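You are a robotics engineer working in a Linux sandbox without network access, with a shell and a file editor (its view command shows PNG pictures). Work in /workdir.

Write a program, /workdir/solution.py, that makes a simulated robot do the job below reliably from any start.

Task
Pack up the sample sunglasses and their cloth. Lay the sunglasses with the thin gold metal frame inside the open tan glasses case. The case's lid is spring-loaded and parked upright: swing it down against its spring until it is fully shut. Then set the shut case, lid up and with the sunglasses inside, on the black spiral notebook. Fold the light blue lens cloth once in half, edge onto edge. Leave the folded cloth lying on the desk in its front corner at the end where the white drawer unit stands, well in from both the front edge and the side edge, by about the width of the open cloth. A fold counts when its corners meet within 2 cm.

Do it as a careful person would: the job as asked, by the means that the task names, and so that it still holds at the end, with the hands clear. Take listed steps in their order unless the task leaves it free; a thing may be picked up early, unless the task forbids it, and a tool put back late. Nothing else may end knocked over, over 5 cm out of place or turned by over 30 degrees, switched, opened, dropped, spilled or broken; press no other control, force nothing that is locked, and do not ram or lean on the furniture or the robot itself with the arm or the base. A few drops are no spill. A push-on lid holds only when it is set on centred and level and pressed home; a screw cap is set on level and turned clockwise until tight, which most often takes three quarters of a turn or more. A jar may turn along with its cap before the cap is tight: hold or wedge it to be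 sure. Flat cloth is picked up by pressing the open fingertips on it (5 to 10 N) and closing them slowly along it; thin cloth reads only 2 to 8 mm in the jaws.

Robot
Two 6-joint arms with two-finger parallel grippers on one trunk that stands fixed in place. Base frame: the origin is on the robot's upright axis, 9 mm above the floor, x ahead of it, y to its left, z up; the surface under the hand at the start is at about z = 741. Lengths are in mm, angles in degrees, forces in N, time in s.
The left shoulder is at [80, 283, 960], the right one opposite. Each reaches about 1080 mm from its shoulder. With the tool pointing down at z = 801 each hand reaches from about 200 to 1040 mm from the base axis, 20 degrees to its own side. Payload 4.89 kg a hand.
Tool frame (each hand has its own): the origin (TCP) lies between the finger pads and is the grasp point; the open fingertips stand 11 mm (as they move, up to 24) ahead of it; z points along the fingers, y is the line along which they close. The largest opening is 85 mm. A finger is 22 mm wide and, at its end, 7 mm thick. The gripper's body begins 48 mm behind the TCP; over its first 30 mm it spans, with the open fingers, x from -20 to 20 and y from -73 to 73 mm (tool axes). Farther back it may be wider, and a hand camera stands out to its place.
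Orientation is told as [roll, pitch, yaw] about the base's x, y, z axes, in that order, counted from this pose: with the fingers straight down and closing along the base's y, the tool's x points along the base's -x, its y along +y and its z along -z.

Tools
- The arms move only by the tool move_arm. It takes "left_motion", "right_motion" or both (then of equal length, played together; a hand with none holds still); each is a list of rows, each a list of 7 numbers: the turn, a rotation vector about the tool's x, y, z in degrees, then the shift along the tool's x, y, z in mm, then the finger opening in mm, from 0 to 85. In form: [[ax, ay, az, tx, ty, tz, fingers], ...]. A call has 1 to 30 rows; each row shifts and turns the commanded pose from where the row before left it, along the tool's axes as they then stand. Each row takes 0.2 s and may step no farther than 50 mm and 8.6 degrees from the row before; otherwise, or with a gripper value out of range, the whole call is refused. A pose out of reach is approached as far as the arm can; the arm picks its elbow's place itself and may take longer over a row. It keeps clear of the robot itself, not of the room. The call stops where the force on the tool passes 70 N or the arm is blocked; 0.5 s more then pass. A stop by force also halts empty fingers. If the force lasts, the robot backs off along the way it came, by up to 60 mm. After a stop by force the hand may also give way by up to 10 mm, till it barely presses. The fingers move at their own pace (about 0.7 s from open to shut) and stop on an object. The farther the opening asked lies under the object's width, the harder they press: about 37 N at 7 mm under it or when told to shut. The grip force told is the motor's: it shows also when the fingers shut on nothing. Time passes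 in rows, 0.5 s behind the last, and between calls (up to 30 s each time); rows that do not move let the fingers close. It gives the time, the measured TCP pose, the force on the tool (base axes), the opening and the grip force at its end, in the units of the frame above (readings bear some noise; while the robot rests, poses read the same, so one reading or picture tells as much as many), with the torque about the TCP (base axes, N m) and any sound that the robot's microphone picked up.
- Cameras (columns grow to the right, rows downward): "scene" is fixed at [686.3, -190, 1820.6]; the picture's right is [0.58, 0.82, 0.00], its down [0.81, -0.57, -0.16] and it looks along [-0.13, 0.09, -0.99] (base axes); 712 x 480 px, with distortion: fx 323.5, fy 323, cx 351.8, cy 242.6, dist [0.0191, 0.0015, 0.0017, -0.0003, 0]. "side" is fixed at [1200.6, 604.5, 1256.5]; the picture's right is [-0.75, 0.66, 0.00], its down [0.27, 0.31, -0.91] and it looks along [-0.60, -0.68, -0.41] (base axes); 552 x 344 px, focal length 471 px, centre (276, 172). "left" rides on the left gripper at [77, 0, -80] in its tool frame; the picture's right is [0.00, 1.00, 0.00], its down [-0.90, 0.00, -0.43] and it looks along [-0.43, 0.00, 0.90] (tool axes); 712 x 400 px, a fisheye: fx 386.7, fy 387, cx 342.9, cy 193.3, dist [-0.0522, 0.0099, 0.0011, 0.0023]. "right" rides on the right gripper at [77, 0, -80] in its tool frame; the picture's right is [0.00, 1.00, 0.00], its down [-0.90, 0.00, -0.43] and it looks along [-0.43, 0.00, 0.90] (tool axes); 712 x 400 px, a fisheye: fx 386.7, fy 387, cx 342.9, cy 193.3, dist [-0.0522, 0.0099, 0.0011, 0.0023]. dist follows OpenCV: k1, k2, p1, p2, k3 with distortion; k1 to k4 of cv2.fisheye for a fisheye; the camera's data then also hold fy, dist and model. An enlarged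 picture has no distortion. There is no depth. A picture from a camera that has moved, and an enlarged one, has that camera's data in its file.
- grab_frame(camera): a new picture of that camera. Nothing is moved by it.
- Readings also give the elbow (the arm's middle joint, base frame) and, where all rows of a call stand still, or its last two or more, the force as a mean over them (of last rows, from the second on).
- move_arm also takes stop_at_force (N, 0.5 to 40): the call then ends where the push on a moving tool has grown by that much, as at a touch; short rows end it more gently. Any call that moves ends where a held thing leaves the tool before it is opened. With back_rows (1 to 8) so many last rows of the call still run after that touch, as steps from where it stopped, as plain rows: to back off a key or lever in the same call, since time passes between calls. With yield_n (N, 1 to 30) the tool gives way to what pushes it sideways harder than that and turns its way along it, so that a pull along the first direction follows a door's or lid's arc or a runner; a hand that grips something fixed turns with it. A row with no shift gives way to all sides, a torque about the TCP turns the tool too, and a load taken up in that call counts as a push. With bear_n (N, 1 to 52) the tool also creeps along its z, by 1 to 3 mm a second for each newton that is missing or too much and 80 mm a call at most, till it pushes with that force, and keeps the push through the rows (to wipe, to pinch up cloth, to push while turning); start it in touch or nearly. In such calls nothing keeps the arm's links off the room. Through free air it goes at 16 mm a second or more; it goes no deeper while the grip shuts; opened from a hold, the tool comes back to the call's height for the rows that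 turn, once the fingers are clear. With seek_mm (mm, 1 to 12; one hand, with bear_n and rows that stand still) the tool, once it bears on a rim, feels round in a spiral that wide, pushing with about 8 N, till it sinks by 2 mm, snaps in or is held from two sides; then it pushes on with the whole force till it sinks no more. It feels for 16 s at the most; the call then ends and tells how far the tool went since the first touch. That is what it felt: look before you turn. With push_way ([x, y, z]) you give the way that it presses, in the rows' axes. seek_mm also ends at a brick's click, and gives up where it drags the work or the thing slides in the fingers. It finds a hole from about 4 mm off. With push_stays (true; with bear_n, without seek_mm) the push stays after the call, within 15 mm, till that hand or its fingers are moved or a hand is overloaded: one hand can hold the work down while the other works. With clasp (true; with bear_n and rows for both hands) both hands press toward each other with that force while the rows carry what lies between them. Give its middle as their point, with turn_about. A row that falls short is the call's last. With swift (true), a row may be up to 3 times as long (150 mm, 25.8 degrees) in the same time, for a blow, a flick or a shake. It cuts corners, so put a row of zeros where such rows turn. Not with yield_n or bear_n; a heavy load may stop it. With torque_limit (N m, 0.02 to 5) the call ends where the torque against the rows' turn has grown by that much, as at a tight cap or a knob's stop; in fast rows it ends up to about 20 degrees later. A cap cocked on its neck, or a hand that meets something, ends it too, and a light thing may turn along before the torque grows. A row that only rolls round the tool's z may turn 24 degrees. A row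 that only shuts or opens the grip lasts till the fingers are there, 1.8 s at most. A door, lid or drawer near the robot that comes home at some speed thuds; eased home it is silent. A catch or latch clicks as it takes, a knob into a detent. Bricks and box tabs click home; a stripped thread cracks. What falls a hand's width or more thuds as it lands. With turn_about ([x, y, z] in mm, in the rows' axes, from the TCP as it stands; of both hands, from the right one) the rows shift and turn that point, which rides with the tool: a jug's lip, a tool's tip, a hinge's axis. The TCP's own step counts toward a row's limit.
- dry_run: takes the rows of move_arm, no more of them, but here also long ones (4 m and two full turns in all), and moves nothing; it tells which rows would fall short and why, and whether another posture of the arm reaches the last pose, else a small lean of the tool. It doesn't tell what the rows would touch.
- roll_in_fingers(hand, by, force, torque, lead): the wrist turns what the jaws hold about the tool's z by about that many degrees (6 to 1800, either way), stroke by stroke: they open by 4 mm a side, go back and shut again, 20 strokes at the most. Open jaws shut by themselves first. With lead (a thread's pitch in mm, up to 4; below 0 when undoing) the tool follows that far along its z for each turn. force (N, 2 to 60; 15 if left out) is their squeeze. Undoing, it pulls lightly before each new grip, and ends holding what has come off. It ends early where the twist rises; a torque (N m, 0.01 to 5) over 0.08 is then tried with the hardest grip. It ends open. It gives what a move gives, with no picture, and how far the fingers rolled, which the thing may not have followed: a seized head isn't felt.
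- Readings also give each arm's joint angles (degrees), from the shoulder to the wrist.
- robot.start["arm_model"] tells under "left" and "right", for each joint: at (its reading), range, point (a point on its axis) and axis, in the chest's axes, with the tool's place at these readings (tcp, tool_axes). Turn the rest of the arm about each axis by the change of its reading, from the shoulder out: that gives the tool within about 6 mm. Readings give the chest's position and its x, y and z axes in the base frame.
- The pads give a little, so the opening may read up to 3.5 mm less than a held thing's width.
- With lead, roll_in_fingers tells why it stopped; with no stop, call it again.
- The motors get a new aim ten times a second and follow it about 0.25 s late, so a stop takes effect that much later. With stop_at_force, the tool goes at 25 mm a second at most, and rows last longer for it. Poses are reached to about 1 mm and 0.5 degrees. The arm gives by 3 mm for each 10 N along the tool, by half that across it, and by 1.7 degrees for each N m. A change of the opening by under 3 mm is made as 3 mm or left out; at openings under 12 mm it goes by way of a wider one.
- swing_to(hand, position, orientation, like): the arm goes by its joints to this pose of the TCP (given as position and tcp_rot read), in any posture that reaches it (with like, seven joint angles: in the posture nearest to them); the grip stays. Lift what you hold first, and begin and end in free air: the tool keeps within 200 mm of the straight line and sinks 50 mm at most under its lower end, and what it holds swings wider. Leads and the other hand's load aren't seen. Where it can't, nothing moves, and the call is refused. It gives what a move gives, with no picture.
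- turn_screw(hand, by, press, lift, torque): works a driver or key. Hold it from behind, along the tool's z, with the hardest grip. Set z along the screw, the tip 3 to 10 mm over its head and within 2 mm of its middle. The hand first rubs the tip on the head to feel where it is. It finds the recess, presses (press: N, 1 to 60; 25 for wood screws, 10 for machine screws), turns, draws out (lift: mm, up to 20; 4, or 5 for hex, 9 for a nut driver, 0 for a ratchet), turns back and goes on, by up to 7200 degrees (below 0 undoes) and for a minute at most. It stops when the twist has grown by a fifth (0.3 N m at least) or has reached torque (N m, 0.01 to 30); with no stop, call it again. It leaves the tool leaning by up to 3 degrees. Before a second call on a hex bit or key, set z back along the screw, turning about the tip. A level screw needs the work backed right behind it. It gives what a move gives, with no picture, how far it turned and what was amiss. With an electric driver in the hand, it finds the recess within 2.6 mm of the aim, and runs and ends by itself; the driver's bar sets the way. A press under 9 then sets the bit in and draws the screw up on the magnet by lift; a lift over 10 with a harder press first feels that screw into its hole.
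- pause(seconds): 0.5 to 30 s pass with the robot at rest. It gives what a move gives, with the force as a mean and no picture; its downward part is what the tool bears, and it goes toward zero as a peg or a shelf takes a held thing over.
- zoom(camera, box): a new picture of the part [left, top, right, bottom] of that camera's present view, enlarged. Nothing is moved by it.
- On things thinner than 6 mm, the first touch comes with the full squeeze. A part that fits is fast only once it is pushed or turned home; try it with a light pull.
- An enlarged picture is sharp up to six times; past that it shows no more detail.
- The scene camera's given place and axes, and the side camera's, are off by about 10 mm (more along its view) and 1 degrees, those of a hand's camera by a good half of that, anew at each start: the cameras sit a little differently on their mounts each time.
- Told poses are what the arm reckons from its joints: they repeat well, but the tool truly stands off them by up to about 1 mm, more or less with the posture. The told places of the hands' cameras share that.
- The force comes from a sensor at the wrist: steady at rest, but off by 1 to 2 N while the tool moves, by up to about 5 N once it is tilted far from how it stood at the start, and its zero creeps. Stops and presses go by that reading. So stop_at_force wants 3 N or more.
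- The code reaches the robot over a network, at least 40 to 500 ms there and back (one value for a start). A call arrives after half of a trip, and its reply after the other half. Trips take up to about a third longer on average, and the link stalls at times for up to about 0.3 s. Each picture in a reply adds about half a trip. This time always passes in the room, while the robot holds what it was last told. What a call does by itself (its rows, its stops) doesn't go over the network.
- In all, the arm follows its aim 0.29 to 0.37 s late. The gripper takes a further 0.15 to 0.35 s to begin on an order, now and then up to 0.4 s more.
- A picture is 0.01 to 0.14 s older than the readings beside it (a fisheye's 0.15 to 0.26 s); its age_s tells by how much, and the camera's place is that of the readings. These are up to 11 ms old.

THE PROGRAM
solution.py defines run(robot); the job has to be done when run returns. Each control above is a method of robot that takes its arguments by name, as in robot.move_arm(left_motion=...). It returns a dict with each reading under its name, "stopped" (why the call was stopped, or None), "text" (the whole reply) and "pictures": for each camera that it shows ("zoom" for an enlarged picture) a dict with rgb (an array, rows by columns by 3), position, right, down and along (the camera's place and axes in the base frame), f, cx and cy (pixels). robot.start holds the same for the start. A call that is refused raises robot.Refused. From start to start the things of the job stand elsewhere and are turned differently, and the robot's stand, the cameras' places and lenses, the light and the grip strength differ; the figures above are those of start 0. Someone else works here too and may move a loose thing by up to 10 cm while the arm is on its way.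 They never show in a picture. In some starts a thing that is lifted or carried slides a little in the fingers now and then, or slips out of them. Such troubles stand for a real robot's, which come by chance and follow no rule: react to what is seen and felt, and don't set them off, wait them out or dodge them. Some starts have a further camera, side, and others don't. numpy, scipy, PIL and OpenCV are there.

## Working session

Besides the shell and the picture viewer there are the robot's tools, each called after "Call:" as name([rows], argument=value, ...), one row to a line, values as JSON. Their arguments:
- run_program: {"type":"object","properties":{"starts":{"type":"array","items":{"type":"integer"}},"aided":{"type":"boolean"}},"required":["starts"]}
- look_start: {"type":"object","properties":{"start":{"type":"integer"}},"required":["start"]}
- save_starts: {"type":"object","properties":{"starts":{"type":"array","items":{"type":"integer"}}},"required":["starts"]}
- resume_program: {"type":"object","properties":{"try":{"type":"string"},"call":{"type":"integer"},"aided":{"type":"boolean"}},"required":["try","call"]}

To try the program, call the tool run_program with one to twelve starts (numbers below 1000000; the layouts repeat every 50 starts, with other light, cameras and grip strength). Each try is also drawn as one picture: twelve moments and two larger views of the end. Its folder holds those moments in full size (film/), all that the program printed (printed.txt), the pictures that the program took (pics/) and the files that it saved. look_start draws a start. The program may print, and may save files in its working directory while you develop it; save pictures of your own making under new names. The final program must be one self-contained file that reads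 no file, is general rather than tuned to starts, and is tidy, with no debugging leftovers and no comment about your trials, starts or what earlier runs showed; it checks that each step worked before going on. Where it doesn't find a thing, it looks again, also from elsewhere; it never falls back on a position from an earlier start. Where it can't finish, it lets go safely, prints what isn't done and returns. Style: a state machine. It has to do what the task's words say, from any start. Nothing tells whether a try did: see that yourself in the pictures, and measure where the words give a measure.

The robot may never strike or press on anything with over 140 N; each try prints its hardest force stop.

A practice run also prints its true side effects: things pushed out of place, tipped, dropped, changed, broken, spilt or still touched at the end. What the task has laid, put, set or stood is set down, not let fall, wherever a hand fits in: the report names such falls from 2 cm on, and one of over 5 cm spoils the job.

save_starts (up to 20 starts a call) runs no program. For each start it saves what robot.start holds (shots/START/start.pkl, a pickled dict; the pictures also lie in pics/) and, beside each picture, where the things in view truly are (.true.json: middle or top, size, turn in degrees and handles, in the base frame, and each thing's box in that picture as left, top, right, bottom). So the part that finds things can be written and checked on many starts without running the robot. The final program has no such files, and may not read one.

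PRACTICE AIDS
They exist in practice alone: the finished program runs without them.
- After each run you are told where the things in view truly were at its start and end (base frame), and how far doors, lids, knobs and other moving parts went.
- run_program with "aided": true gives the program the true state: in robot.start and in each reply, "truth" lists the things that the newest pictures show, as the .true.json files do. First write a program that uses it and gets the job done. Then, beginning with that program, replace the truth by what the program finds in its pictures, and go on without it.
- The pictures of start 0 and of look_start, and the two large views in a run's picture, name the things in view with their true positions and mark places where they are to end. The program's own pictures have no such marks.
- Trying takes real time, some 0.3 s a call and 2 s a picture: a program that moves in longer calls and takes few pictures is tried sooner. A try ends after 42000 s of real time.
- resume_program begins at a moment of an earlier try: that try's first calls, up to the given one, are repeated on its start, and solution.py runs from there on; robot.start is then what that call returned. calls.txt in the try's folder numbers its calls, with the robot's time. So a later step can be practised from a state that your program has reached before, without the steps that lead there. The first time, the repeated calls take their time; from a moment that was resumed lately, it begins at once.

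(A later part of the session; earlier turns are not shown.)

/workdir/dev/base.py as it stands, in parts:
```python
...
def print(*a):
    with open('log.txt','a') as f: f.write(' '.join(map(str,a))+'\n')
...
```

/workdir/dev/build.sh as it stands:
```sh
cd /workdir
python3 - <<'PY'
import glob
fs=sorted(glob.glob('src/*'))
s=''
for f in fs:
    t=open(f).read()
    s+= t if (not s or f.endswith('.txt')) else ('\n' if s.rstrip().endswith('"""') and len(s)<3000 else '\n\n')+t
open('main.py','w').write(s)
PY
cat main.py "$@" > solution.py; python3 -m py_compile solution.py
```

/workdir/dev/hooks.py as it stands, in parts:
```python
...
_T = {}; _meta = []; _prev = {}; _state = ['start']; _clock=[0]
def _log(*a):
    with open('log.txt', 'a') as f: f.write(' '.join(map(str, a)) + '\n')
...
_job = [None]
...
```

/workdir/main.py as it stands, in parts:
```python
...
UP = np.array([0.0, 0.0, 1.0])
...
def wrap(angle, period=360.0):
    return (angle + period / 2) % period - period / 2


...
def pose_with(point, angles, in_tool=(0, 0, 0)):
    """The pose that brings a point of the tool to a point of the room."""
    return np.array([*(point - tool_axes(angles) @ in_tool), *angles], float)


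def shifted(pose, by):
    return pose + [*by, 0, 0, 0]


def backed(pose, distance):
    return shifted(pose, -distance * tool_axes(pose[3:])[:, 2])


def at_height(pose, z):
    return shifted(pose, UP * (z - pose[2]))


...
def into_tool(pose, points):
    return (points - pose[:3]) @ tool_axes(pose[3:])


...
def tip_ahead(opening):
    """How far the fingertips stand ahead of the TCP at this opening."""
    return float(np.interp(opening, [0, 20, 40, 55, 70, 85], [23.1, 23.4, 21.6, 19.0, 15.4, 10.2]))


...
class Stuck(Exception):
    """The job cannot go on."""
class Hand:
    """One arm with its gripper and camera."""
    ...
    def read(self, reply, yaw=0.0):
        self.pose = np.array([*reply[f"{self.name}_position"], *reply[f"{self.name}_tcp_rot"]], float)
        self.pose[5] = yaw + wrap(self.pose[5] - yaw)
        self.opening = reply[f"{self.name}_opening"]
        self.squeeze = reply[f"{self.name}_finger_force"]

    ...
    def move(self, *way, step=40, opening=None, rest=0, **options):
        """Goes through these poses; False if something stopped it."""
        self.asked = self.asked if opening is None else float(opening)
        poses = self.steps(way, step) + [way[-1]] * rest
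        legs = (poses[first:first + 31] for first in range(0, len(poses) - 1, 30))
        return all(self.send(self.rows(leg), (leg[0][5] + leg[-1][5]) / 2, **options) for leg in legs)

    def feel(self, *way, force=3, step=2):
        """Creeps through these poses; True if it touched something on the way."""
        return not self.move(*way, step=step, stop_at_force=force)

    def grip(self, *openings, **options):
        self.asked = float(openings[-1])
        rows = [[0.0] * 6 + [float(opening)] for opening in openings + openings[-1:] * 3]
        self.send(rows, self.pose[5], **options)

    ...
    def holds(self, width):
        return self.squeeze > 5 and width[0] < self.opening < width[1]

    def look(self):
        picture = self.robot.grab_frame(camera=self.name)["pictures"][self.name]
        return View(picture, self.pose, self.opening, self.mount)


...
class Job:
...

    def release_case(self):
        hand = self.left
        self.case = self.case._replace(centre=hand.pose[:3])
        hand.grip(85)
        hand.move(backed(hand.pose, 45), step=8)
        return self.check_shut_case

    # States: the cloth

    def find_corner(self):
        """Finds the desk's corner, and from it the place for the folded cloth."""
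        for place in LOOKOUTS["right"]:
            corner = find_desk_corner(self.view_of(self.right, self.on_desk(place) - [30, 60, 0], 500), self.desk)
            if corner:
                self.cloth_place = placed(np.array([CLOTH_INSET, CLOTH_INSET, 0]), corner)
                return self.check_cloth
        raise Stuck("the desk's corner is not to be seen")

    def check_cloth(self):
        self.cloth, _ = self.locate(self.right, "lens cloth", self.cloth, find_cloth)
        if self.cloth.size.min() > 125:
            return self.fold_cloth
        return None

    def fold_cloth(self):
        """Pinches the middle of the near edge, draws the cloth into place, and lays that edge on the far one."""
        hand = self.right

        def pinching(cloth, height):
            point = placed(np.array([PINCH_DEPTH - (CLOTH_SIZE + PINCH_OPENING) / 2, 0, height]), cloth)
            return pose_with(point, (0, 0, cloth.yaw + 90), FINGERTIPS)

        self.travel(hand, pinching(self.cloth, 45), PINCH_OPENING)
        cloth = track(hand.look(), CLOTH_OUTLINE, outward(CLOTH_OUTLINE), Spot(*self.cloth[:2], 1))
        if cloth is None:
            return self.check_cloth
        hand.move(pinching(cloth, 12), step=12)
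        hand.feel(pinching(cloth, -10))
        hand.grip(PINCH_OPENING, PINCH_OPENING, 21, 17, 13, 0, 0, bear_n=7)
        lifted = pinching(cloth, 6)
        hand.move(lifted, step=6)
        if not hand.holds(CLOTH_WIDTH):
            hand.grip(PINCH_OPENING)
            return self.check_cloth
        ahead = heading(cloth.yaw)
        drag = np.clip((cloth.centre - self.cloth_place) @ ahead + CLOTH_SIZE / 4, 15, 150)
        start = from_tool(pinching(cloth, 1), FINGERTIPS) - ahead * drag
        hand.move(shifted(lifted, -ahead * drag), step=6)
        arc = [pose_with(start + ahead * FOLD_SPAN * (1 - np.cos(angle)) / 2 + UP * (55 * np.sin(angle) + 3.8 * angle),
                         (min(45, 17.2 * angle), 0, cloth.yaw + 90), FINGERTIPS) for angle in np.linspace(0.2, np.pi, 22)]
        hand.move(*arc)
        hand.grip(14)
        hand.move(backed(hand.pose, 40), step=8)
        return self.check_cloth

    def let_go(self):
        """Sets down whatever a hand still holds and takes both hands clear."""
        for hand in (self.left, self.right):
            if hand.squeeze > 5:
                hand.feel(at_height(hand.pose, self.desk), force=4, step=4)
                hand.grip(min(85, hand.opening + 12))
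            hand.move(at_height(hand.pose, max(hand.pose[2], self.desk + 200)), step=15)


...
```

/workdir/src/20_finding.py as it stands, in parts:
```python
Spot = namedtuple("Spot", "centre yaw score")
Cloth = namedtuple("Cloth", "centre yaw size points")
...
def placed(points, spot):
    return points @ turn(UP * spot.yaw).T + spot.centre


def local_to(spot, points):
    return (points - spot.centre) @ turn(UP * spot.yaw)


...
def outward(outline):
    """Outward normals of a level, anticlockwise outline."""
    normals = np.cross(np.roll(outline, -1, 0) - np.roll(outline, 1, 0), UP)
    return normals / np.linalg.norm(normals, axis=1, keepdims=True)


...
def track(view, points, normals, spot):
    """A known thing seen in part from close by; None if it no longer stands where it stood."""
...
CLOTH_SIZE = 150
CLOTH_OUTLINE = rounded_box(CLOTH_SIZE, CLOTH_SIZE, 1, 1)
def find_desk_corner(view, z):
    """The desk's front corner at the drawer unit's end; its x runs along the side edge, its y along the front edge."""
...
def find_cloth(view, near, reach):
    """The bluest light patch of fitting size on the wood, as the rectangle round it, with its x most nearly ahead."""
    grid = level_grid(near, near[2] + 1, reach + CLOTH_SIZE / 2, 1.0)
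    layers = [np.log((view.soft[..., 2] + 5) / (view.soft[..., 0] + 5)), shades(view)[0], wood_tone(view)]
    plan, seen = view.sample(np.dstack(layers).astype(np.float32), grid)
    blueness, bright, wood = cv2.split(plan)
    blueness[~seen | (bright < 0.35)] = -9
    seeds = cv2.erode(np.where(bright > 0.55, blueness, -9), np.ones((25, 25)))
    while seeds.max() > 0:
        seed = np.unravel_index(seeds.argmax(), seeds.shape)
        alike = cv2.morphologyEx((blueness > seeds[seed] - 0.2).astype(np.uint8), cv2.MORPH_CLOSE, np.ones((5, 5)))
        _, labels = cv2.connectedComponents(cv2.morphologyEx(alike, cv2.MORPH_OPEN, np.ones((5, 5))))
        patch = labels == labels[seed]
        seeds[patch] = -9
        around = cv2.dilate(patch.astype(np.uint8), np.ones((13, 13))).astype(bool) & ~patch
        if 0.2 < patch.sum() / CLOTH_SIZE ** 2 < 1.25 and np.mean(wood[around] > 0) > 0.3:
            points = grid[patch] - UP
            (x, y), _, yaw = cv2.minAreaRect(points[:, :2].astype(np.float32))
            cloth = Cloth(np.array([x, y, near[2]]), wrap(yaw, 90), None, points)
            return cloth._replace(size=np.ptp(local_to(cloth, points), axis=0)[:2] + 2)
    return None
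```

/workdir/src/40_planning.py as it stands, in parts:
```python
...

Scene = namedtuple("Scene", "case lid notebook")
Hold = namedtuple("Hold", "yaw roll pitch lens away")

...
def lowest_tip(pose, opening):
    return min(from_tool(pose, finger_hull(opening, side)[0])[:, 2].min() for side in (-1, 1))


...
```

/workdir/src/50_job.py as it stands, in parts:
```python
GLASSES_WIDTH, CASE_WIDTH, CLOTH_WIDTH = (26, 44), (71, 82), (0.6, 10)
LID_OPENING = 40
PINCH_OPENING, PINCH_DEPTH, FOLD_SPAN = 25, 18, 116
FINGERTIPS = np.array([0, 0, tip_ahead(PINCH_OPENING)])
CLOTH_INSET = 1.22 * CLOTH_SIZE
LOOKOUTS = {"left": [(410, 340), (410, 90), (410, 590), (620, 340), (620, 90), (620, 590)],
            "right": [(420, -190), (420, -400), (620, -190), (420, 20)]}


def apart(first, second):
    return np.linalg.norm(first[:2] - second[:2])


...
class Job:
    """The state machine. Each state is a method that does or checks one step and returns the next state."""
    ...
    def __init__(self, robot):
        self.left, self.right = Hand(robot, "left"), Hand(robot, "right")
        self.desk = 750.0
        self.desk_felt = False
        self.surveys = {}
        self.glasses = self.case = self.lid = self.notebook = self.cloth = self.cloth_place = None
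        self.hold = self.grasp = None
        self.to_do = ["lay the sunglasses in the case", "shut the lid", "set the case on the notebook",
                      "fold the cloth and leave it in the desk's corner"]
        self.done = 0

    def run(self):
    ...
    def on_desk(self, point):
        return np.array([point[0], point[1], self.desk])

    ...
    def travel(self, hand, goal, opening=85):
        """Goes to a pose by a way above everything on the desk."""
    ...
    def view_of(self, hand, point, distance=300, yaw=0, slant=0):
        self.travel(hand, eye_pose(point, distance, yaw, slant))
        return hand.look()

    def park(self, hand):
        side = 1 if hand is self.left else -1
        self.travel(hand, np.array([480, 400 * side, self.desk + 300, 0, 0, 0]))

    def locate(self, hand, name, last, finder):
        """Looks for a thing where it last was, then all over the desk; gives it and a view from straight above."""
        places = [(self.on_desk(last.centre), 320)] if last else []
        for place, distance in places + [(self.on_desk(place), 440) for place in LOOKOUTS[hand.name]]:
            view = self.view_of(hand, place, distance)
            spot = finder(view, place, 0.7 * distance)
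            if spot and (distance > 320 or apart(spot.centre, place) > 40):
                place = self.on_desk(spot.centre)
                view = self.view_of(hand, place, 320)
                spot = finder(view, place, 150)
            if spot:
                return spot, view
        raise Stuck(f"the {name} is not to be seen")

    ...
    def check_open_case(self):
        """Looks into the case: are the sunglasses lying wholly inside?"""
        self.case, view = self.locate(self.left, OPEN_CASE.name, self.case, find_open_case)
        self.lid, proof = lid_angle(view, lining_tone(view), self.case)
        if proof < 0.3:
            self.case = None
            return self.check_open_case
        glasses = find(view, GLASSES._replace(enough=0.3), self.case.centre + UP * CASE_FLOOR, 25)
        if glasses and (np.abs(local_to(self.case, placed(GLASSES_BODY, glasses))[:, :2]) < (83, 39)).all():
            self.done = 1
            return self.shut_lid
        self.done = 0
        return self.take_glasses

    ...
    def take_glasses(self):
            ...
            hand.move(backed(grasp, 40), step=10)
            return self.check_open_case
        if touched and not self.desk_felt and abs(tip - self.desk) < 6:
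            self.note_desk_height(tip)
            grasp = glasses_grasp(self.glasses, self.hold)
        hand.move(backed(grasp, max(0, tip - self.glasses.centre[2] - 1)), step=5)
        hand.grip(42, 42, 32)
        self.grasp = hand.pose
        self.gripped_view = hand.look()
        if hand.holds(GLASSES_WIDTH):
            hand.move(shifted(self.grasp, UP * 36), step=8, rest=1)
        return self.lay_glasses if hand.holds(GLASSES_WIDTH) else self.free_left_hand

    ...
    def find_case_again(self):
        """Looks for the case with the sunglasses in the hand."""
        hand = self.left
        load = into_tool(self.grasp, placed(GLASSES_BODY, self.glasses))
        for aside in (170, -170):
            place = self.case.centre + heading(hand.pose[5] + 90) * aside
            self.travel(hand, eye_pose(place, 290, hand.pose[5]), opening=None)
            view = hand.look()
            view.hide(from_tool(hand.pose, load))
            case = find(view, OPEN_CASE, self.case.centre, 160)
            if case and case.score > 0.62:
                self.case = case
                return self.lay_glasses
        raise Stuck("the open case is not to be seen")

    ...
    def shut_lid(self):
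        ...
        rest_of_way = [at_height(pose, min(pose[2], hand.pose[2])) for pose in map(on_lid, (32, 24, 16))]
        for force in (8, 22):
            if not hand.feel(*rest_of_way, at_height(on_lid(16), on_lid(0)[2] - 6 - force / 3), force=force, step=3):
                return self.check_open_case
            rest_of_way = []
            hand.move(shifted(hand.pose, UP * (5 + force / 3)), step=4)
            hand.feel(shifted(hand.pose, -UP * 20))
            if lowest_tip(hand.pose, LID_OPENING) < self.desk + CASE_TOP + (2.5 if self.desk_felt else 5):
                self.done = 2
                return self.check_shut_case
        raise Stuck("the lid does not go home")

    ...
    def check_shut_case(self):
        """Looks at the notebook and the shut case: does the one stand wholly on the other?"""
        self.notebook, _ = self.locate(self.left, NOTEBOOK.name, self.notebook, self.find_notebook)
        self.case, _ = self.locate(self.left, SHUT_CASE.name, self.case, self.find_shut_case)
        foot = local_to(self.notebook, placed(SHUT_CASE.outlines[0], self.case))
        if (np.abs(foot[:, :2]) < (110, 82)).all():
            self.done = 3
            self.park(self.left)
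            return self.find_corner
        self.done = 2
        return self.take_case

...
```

View /workdir/dev/m.png

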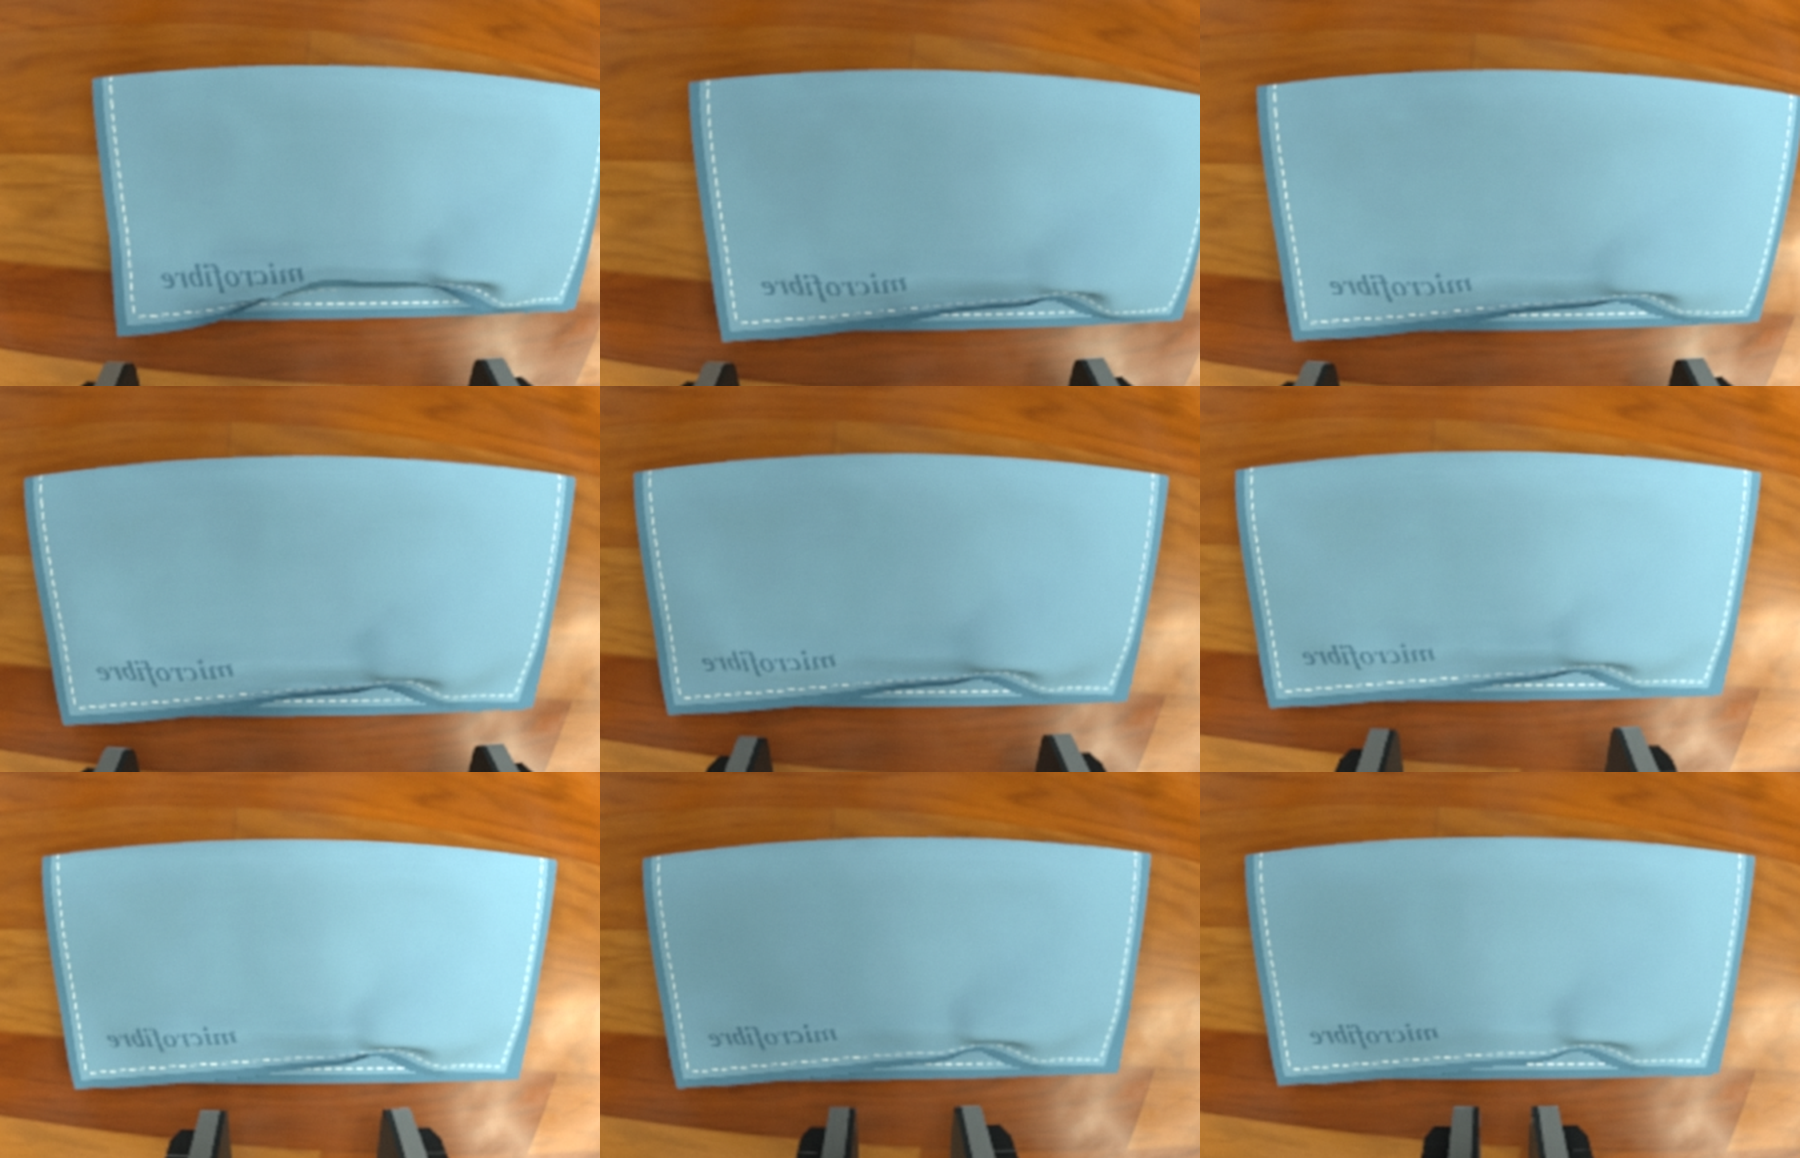

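```bash
cd /workdir && python3 - <<'E'
p='src/20_finding.py'; s=open(p).read()
s=s.replace('''    """The bluest light patch of fitting size on the wood, as the rectangle round it, with its x most nearly ahead."""''','''    """The bluest light patch of fitting size on the wood, as the rectangle round it.

    Its x points away from the robot, along the short side if there is one."""''')
s=s.replace("CLOTH_SIZE ** 2 < 1.25","CLOTH_SIZE ** 2 < 1.15")
s=s.replace('''            (x, y), _, yaw = cv2.minAreaRect(points[:, :2].astype(np.float32))
            cloth = Cloth(np.array([x, y, near[2]]), wrap(yaw, 90), None, points)
''','''            (x, y), sides, yaw = cv2.minAreaRect(points[:, :2].astype(np.float32))
            yaw = wrap(yaw + 90 * np.argmin(sides), 180 if min(sides) < 0.8 * max(sides) else 90)
            cloth = Cloth(np.array([x, y, near[2]]), yaw, None, points)
''')
open(p,'w').write(s)

p='src/50_job.py'; s=open(p).read()
s=s.replace('''CLOTH_INSET = 1.22 * CLOTH_SIZE
''','''CLOTH_INSET = 1.22 * CLOTH_SIZE
STEPS = {"glasses": "lay the sunglasses in the case", "lid": "shut the lid", "case": "set the case on the notebook",
         "cloth": "fold the cloth and leave it in the desk's corner"}
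''')
s=s.replace('''        self.to_do = ["lay the sunglasses in the case", "shut the lid", "set the case on the notebook",
                      "fold the cloth and leave it in the desk's corner"]
        self.done = 0
''','''        self.cloth_handled = False
        self.missed_pinches = 0
        self.done = set()
''')
s=s.replace("            self.done = 1\n",'            self.done.add("glasses")\n').replace("        self.done = 0\n",'        self.done.discard("glasses")\n')
s=s.replace("                self.done = 2\n",'                self.done.add("lid")\n')
s=s.replace('''            self.done = 3
            self.park(self.left)
            return self.find_corner
        self.done = 2
''','''            self.done.add("case")
            self.park(self.left)
            return None if "cloth" in self.done else self.find_corner
        self.done.discard("case")
''')
s=s.replace('''raise Stuck(f"the {name} is not to be seen")''','''raise Stuck(f"no picture shows the {name}")''').replace('"the open case is not to be seen"','"no picture shows the open case"')
s=s.replace("        self.gripped_view = hand.look()\n","")
open(p,'w').write(s)

open('src/60_cloth.py.txt','w').write('''
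    # States: the cloth

    def find_corner(self):
        """Finds the desk's corner, and from it the place for the folded cloth."""
        for place in LOOKOUTS["right"]:
            corner = find_desk_corner(self.view_of(self.right, self.on_desk(place) - [30, 60, 0], 500), self.desk)
            if corner:
                self.cloth_place = placed(np.array([CLOTH_INSET, CLOTH_INSET, 0]), corner)
                self.cloth = find_cloth(self.right.look(), self.cloth_place, 250)
                return self.check_cloth
        raise Stuck("no picture shows the desk's corner")

    def check_cloth(self):
        """Looks at the cloth from above: is it in its place, and is it half as wide as it is long?"""
        self.cloth, _ = self.locate(self.right, "lens cloth", self.cloth, find_cloth)
        if apart(self.cloth.centre, self.cloth_place) > 40:
            return self.slide_cloth
        halved = (np.abs(self.cloth.size - (CLOTH_SIZE / 2, CLOTH_SIZE)) < (8, 12)).all()
        return self.check_corners if halved and len(self.cloth.points) > 0.87 * self.cloth.size.prod() else self.fold_cloth

    def press_on_cloth(self, x, y):
        """Sets the open fingertips on the cloth, either side of a point of it."""
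        touch = pose_with(placed(np.array([x, y, 0]), self.cloth), (0, 0, self.cloth.yaw), UP * tip_ahead(85))
        self.travel(self.right, shifted(touch, UP * 50))
        self.right.feel(shifted(touch, -UP * 10))

    def slide_cloth(self):
        hand = self.right
        self.press_on_cloth(0, 0)
        if lowest_tip(hand.pose, 85) < self.desk + 8:
            hand.move(hand.pose, hand.pose, shifted(hand.pose, self.cloth_place - self.cloth.centre), step=5, bear_n=5)
        return self.check_cloth

    def fold_cloth(self):
        """Pinches the middle of an edge, draws the cloth out flat, and lays that edge on the opposite one.

        A cloth that no longer lies smooth is taken by its far edge and lifted first, so that it falls open."""
        hand, cloth = self.right, self.cloth
        rumpled = self.cloth_handled or cloth.size.min() < CLOTH_SIZE - 15

        def pinching(height):
            inset = cloth.size[0] / 2 - PINCH_DEPTH - min(2 * self.missed_pinches, 6) + PINCH_OPENING / 2
            point = placed(np.array([inset if rumpled else -inset, 0, height]), cloth)
            return pose_with(point, (0, 0, cloth.yaw + 90), FINGERTIPS)

        self.travel(hand, pinching(45), PINCH_OPENING)
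        if not rumpled:
            seen = track(hand.look(), CLOTH_OUTLINE, outward(CLOTH_OUTLINE), Spot(cloth.centre, cloth.yaw, 1))
            if seen is None:
                return self.check_cloth
            cloth = cloth._replace(centre=seen.centre, yaw=seen.yaw, size=(CLOTH_SIZE, CLOTH_SIZE))
        hand.move(pinching(12), step=12)
        hand.feel(pinching(-10))
        hand.grip(PINCH_OPENING, PINCH_OPENING, 21, 17, 13, 0, 0, bear_n=7)
        hand.move(pinching(6), step=6)
        if hand.holds(CLOTH_WIDTH):
            self.cloth_handled = True
            spreading, folding = folding_ways(cloth, self.cloth_place, rumpled)
            if hand.move(*spreading, step=6):
                hand.move(*folding)
        else:
            self.missed_pinches += 1
        hand.grip(14)
        hand.move(backed(hand.pose, 40), step=8)
        return self.check_cloth

    def check_corners(self):
        """Looks across the folded cloth at a slant, and presses down a corner that stands up."""
        view = self.view_of(self.right, self.cloth.centre, 300, self.cloth.yaw, 50)
        seen = find_cloth(view, self.cloth.centre, 60)
        if seen is None:
            return self.check_cloth
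        x, y, _ = local_to(self.cloth, seen.points).T
        edge = self.cloth.size[0] / 2
        for side in (-1, 1):
            if ((x > edge + 10) & (side * y > 55)).any():
                self.press_on_cloth(edge, 20 * side)
                return self.check_cloth
        self.done.add("cloth")
        self.park(self.right)
        return self.check_shut_case

    def let_go(self):
        """Sets down whatever a hand still holds and takes both hands clear."""
        for hand in (self.left, self.right):
            if hand.squeeze > 5:
                hand.feel(at_height(hand.pose, self.desk), force=4, step=4)
                hand.grip(min(85, hand.opening + 12))
            hand.move(at_height(hand.pose, max(hand.pose[2], self.desk + 200)), step=15)


def run(robot):
    job = Job(robot)
    try:
        job.run()
    except (Stuck, robot.Refused) as reason:
        undone = "; ".join(words for step, words in STEPS.items() if step not in job.done)
        print(f"Stopped because {reason}. Not done: {undone or 'the last check'}.")
        job.let_go()
''')
p='src/40_planning.py'; s=open(p).read()
s=s.replace('''
Scene = namedtuple''','''PINCH_OPENING, PINCH_DEPTH, FOLD_SPAN = 25, 18, 116
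FINGERTIPS = UP * tip_ahead(PINCH_OPENING)

Scene = namedtuple''',1)
s+='''

def folding_ways(cloth, place, lifted):
    """For a pinched edge: the way that draws the cloth out flat, and the arc that then folds it over near a place."""
    start = local_to(cloth, place)[0] - 0.67 * CLOTH_SIZE

    def pose(x, z, roll=0):
        return pose_with(placed(np.array([x, 0, z]), cloth), (roll, 0, cloth.yaw + 90), FINGERTIPS)

    spreading = [pose(cloth.size[0] / 2 - 40, 100), pose(cloth.size[0] / 2 - 80, 185), pose(start + 175, 150), pose(start + 40, 6)]
    folding = [pose(start + FOLD_SPAN * (1 - np.cos(angle)) / 2, 1 + 55 * np.sin(angle) + 3.8 * angle, min(45, 17.2 * angle))
               for angle in np.linspace(0.2, np.pi, 22)]
    return spreading * int(lifted) + [pose(start, 6)], folding
'''
open(p,'w').write(s)
p='src/50_job.py'; s=open(p).read()
s=s.replace('''PINCH_OPENING, PINCH_DEPTH, FOLD_SPAN = 25, 18, 116
FINGERTIPS = np.array([0, 0, tip_ahead(PINCH_OPENING)])
''','')
open(p,'w').write(s)
E
cat >> dev/hooks.py <<'E'
_lay = Job.lay_glasses
def _inhand(job, name, h):
    t = _T.get(name)
    if t: _log('      INHAND', name, into_tool(h.pose, np.array(t['centre'])), '%.0f' % wrap(t['yaw'] - h.pose[5], 180), t.get('tilt'))
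_holds = Hand.holds
def _holds2(s, w):
    r = _holds(s, w)
    if w is not CLOTH_WIDTH: _inhand(_job[0], 'gold sunglasses' if w is GLASSES_WIDTH else 'tan glasses case', s)
    return r
Hand.holds = _holds2
E
cat > dev/rep.py <<'E'
import sys,glob,re
for r in sorted(glob.glob('/workdir/runs/%s_*'%sys.argv[1]),key=lambda r:int(r.split('start')[-1])):
    L=open(r+'/log.txt').read().splitlines()
    st=[l.split()[1] for l in L if l.startswith('STATE')]
    nom='survey check_open_case take_glasses lay_glasses free_left_hand check_open_case shut_lid check_shut_case take_case set_case release_case check_shut_case find_corner check_cloth fold_cloth check_cloth check_corners check_shut_case'.split()
    g=[l[l.index('TRUE'):] for l in L if 'TRUE gaps' in l]
    print(r.split('/')[-1],L[-1][:60].split('{')[0],'nominal' if st==nom else ' '.join(st), g[-1] if g else '', 'SLIP'*sum('held thing' in l for l in L))
E
bash dev/build.sh dev/hooks.py
```

```text
(no output)
```

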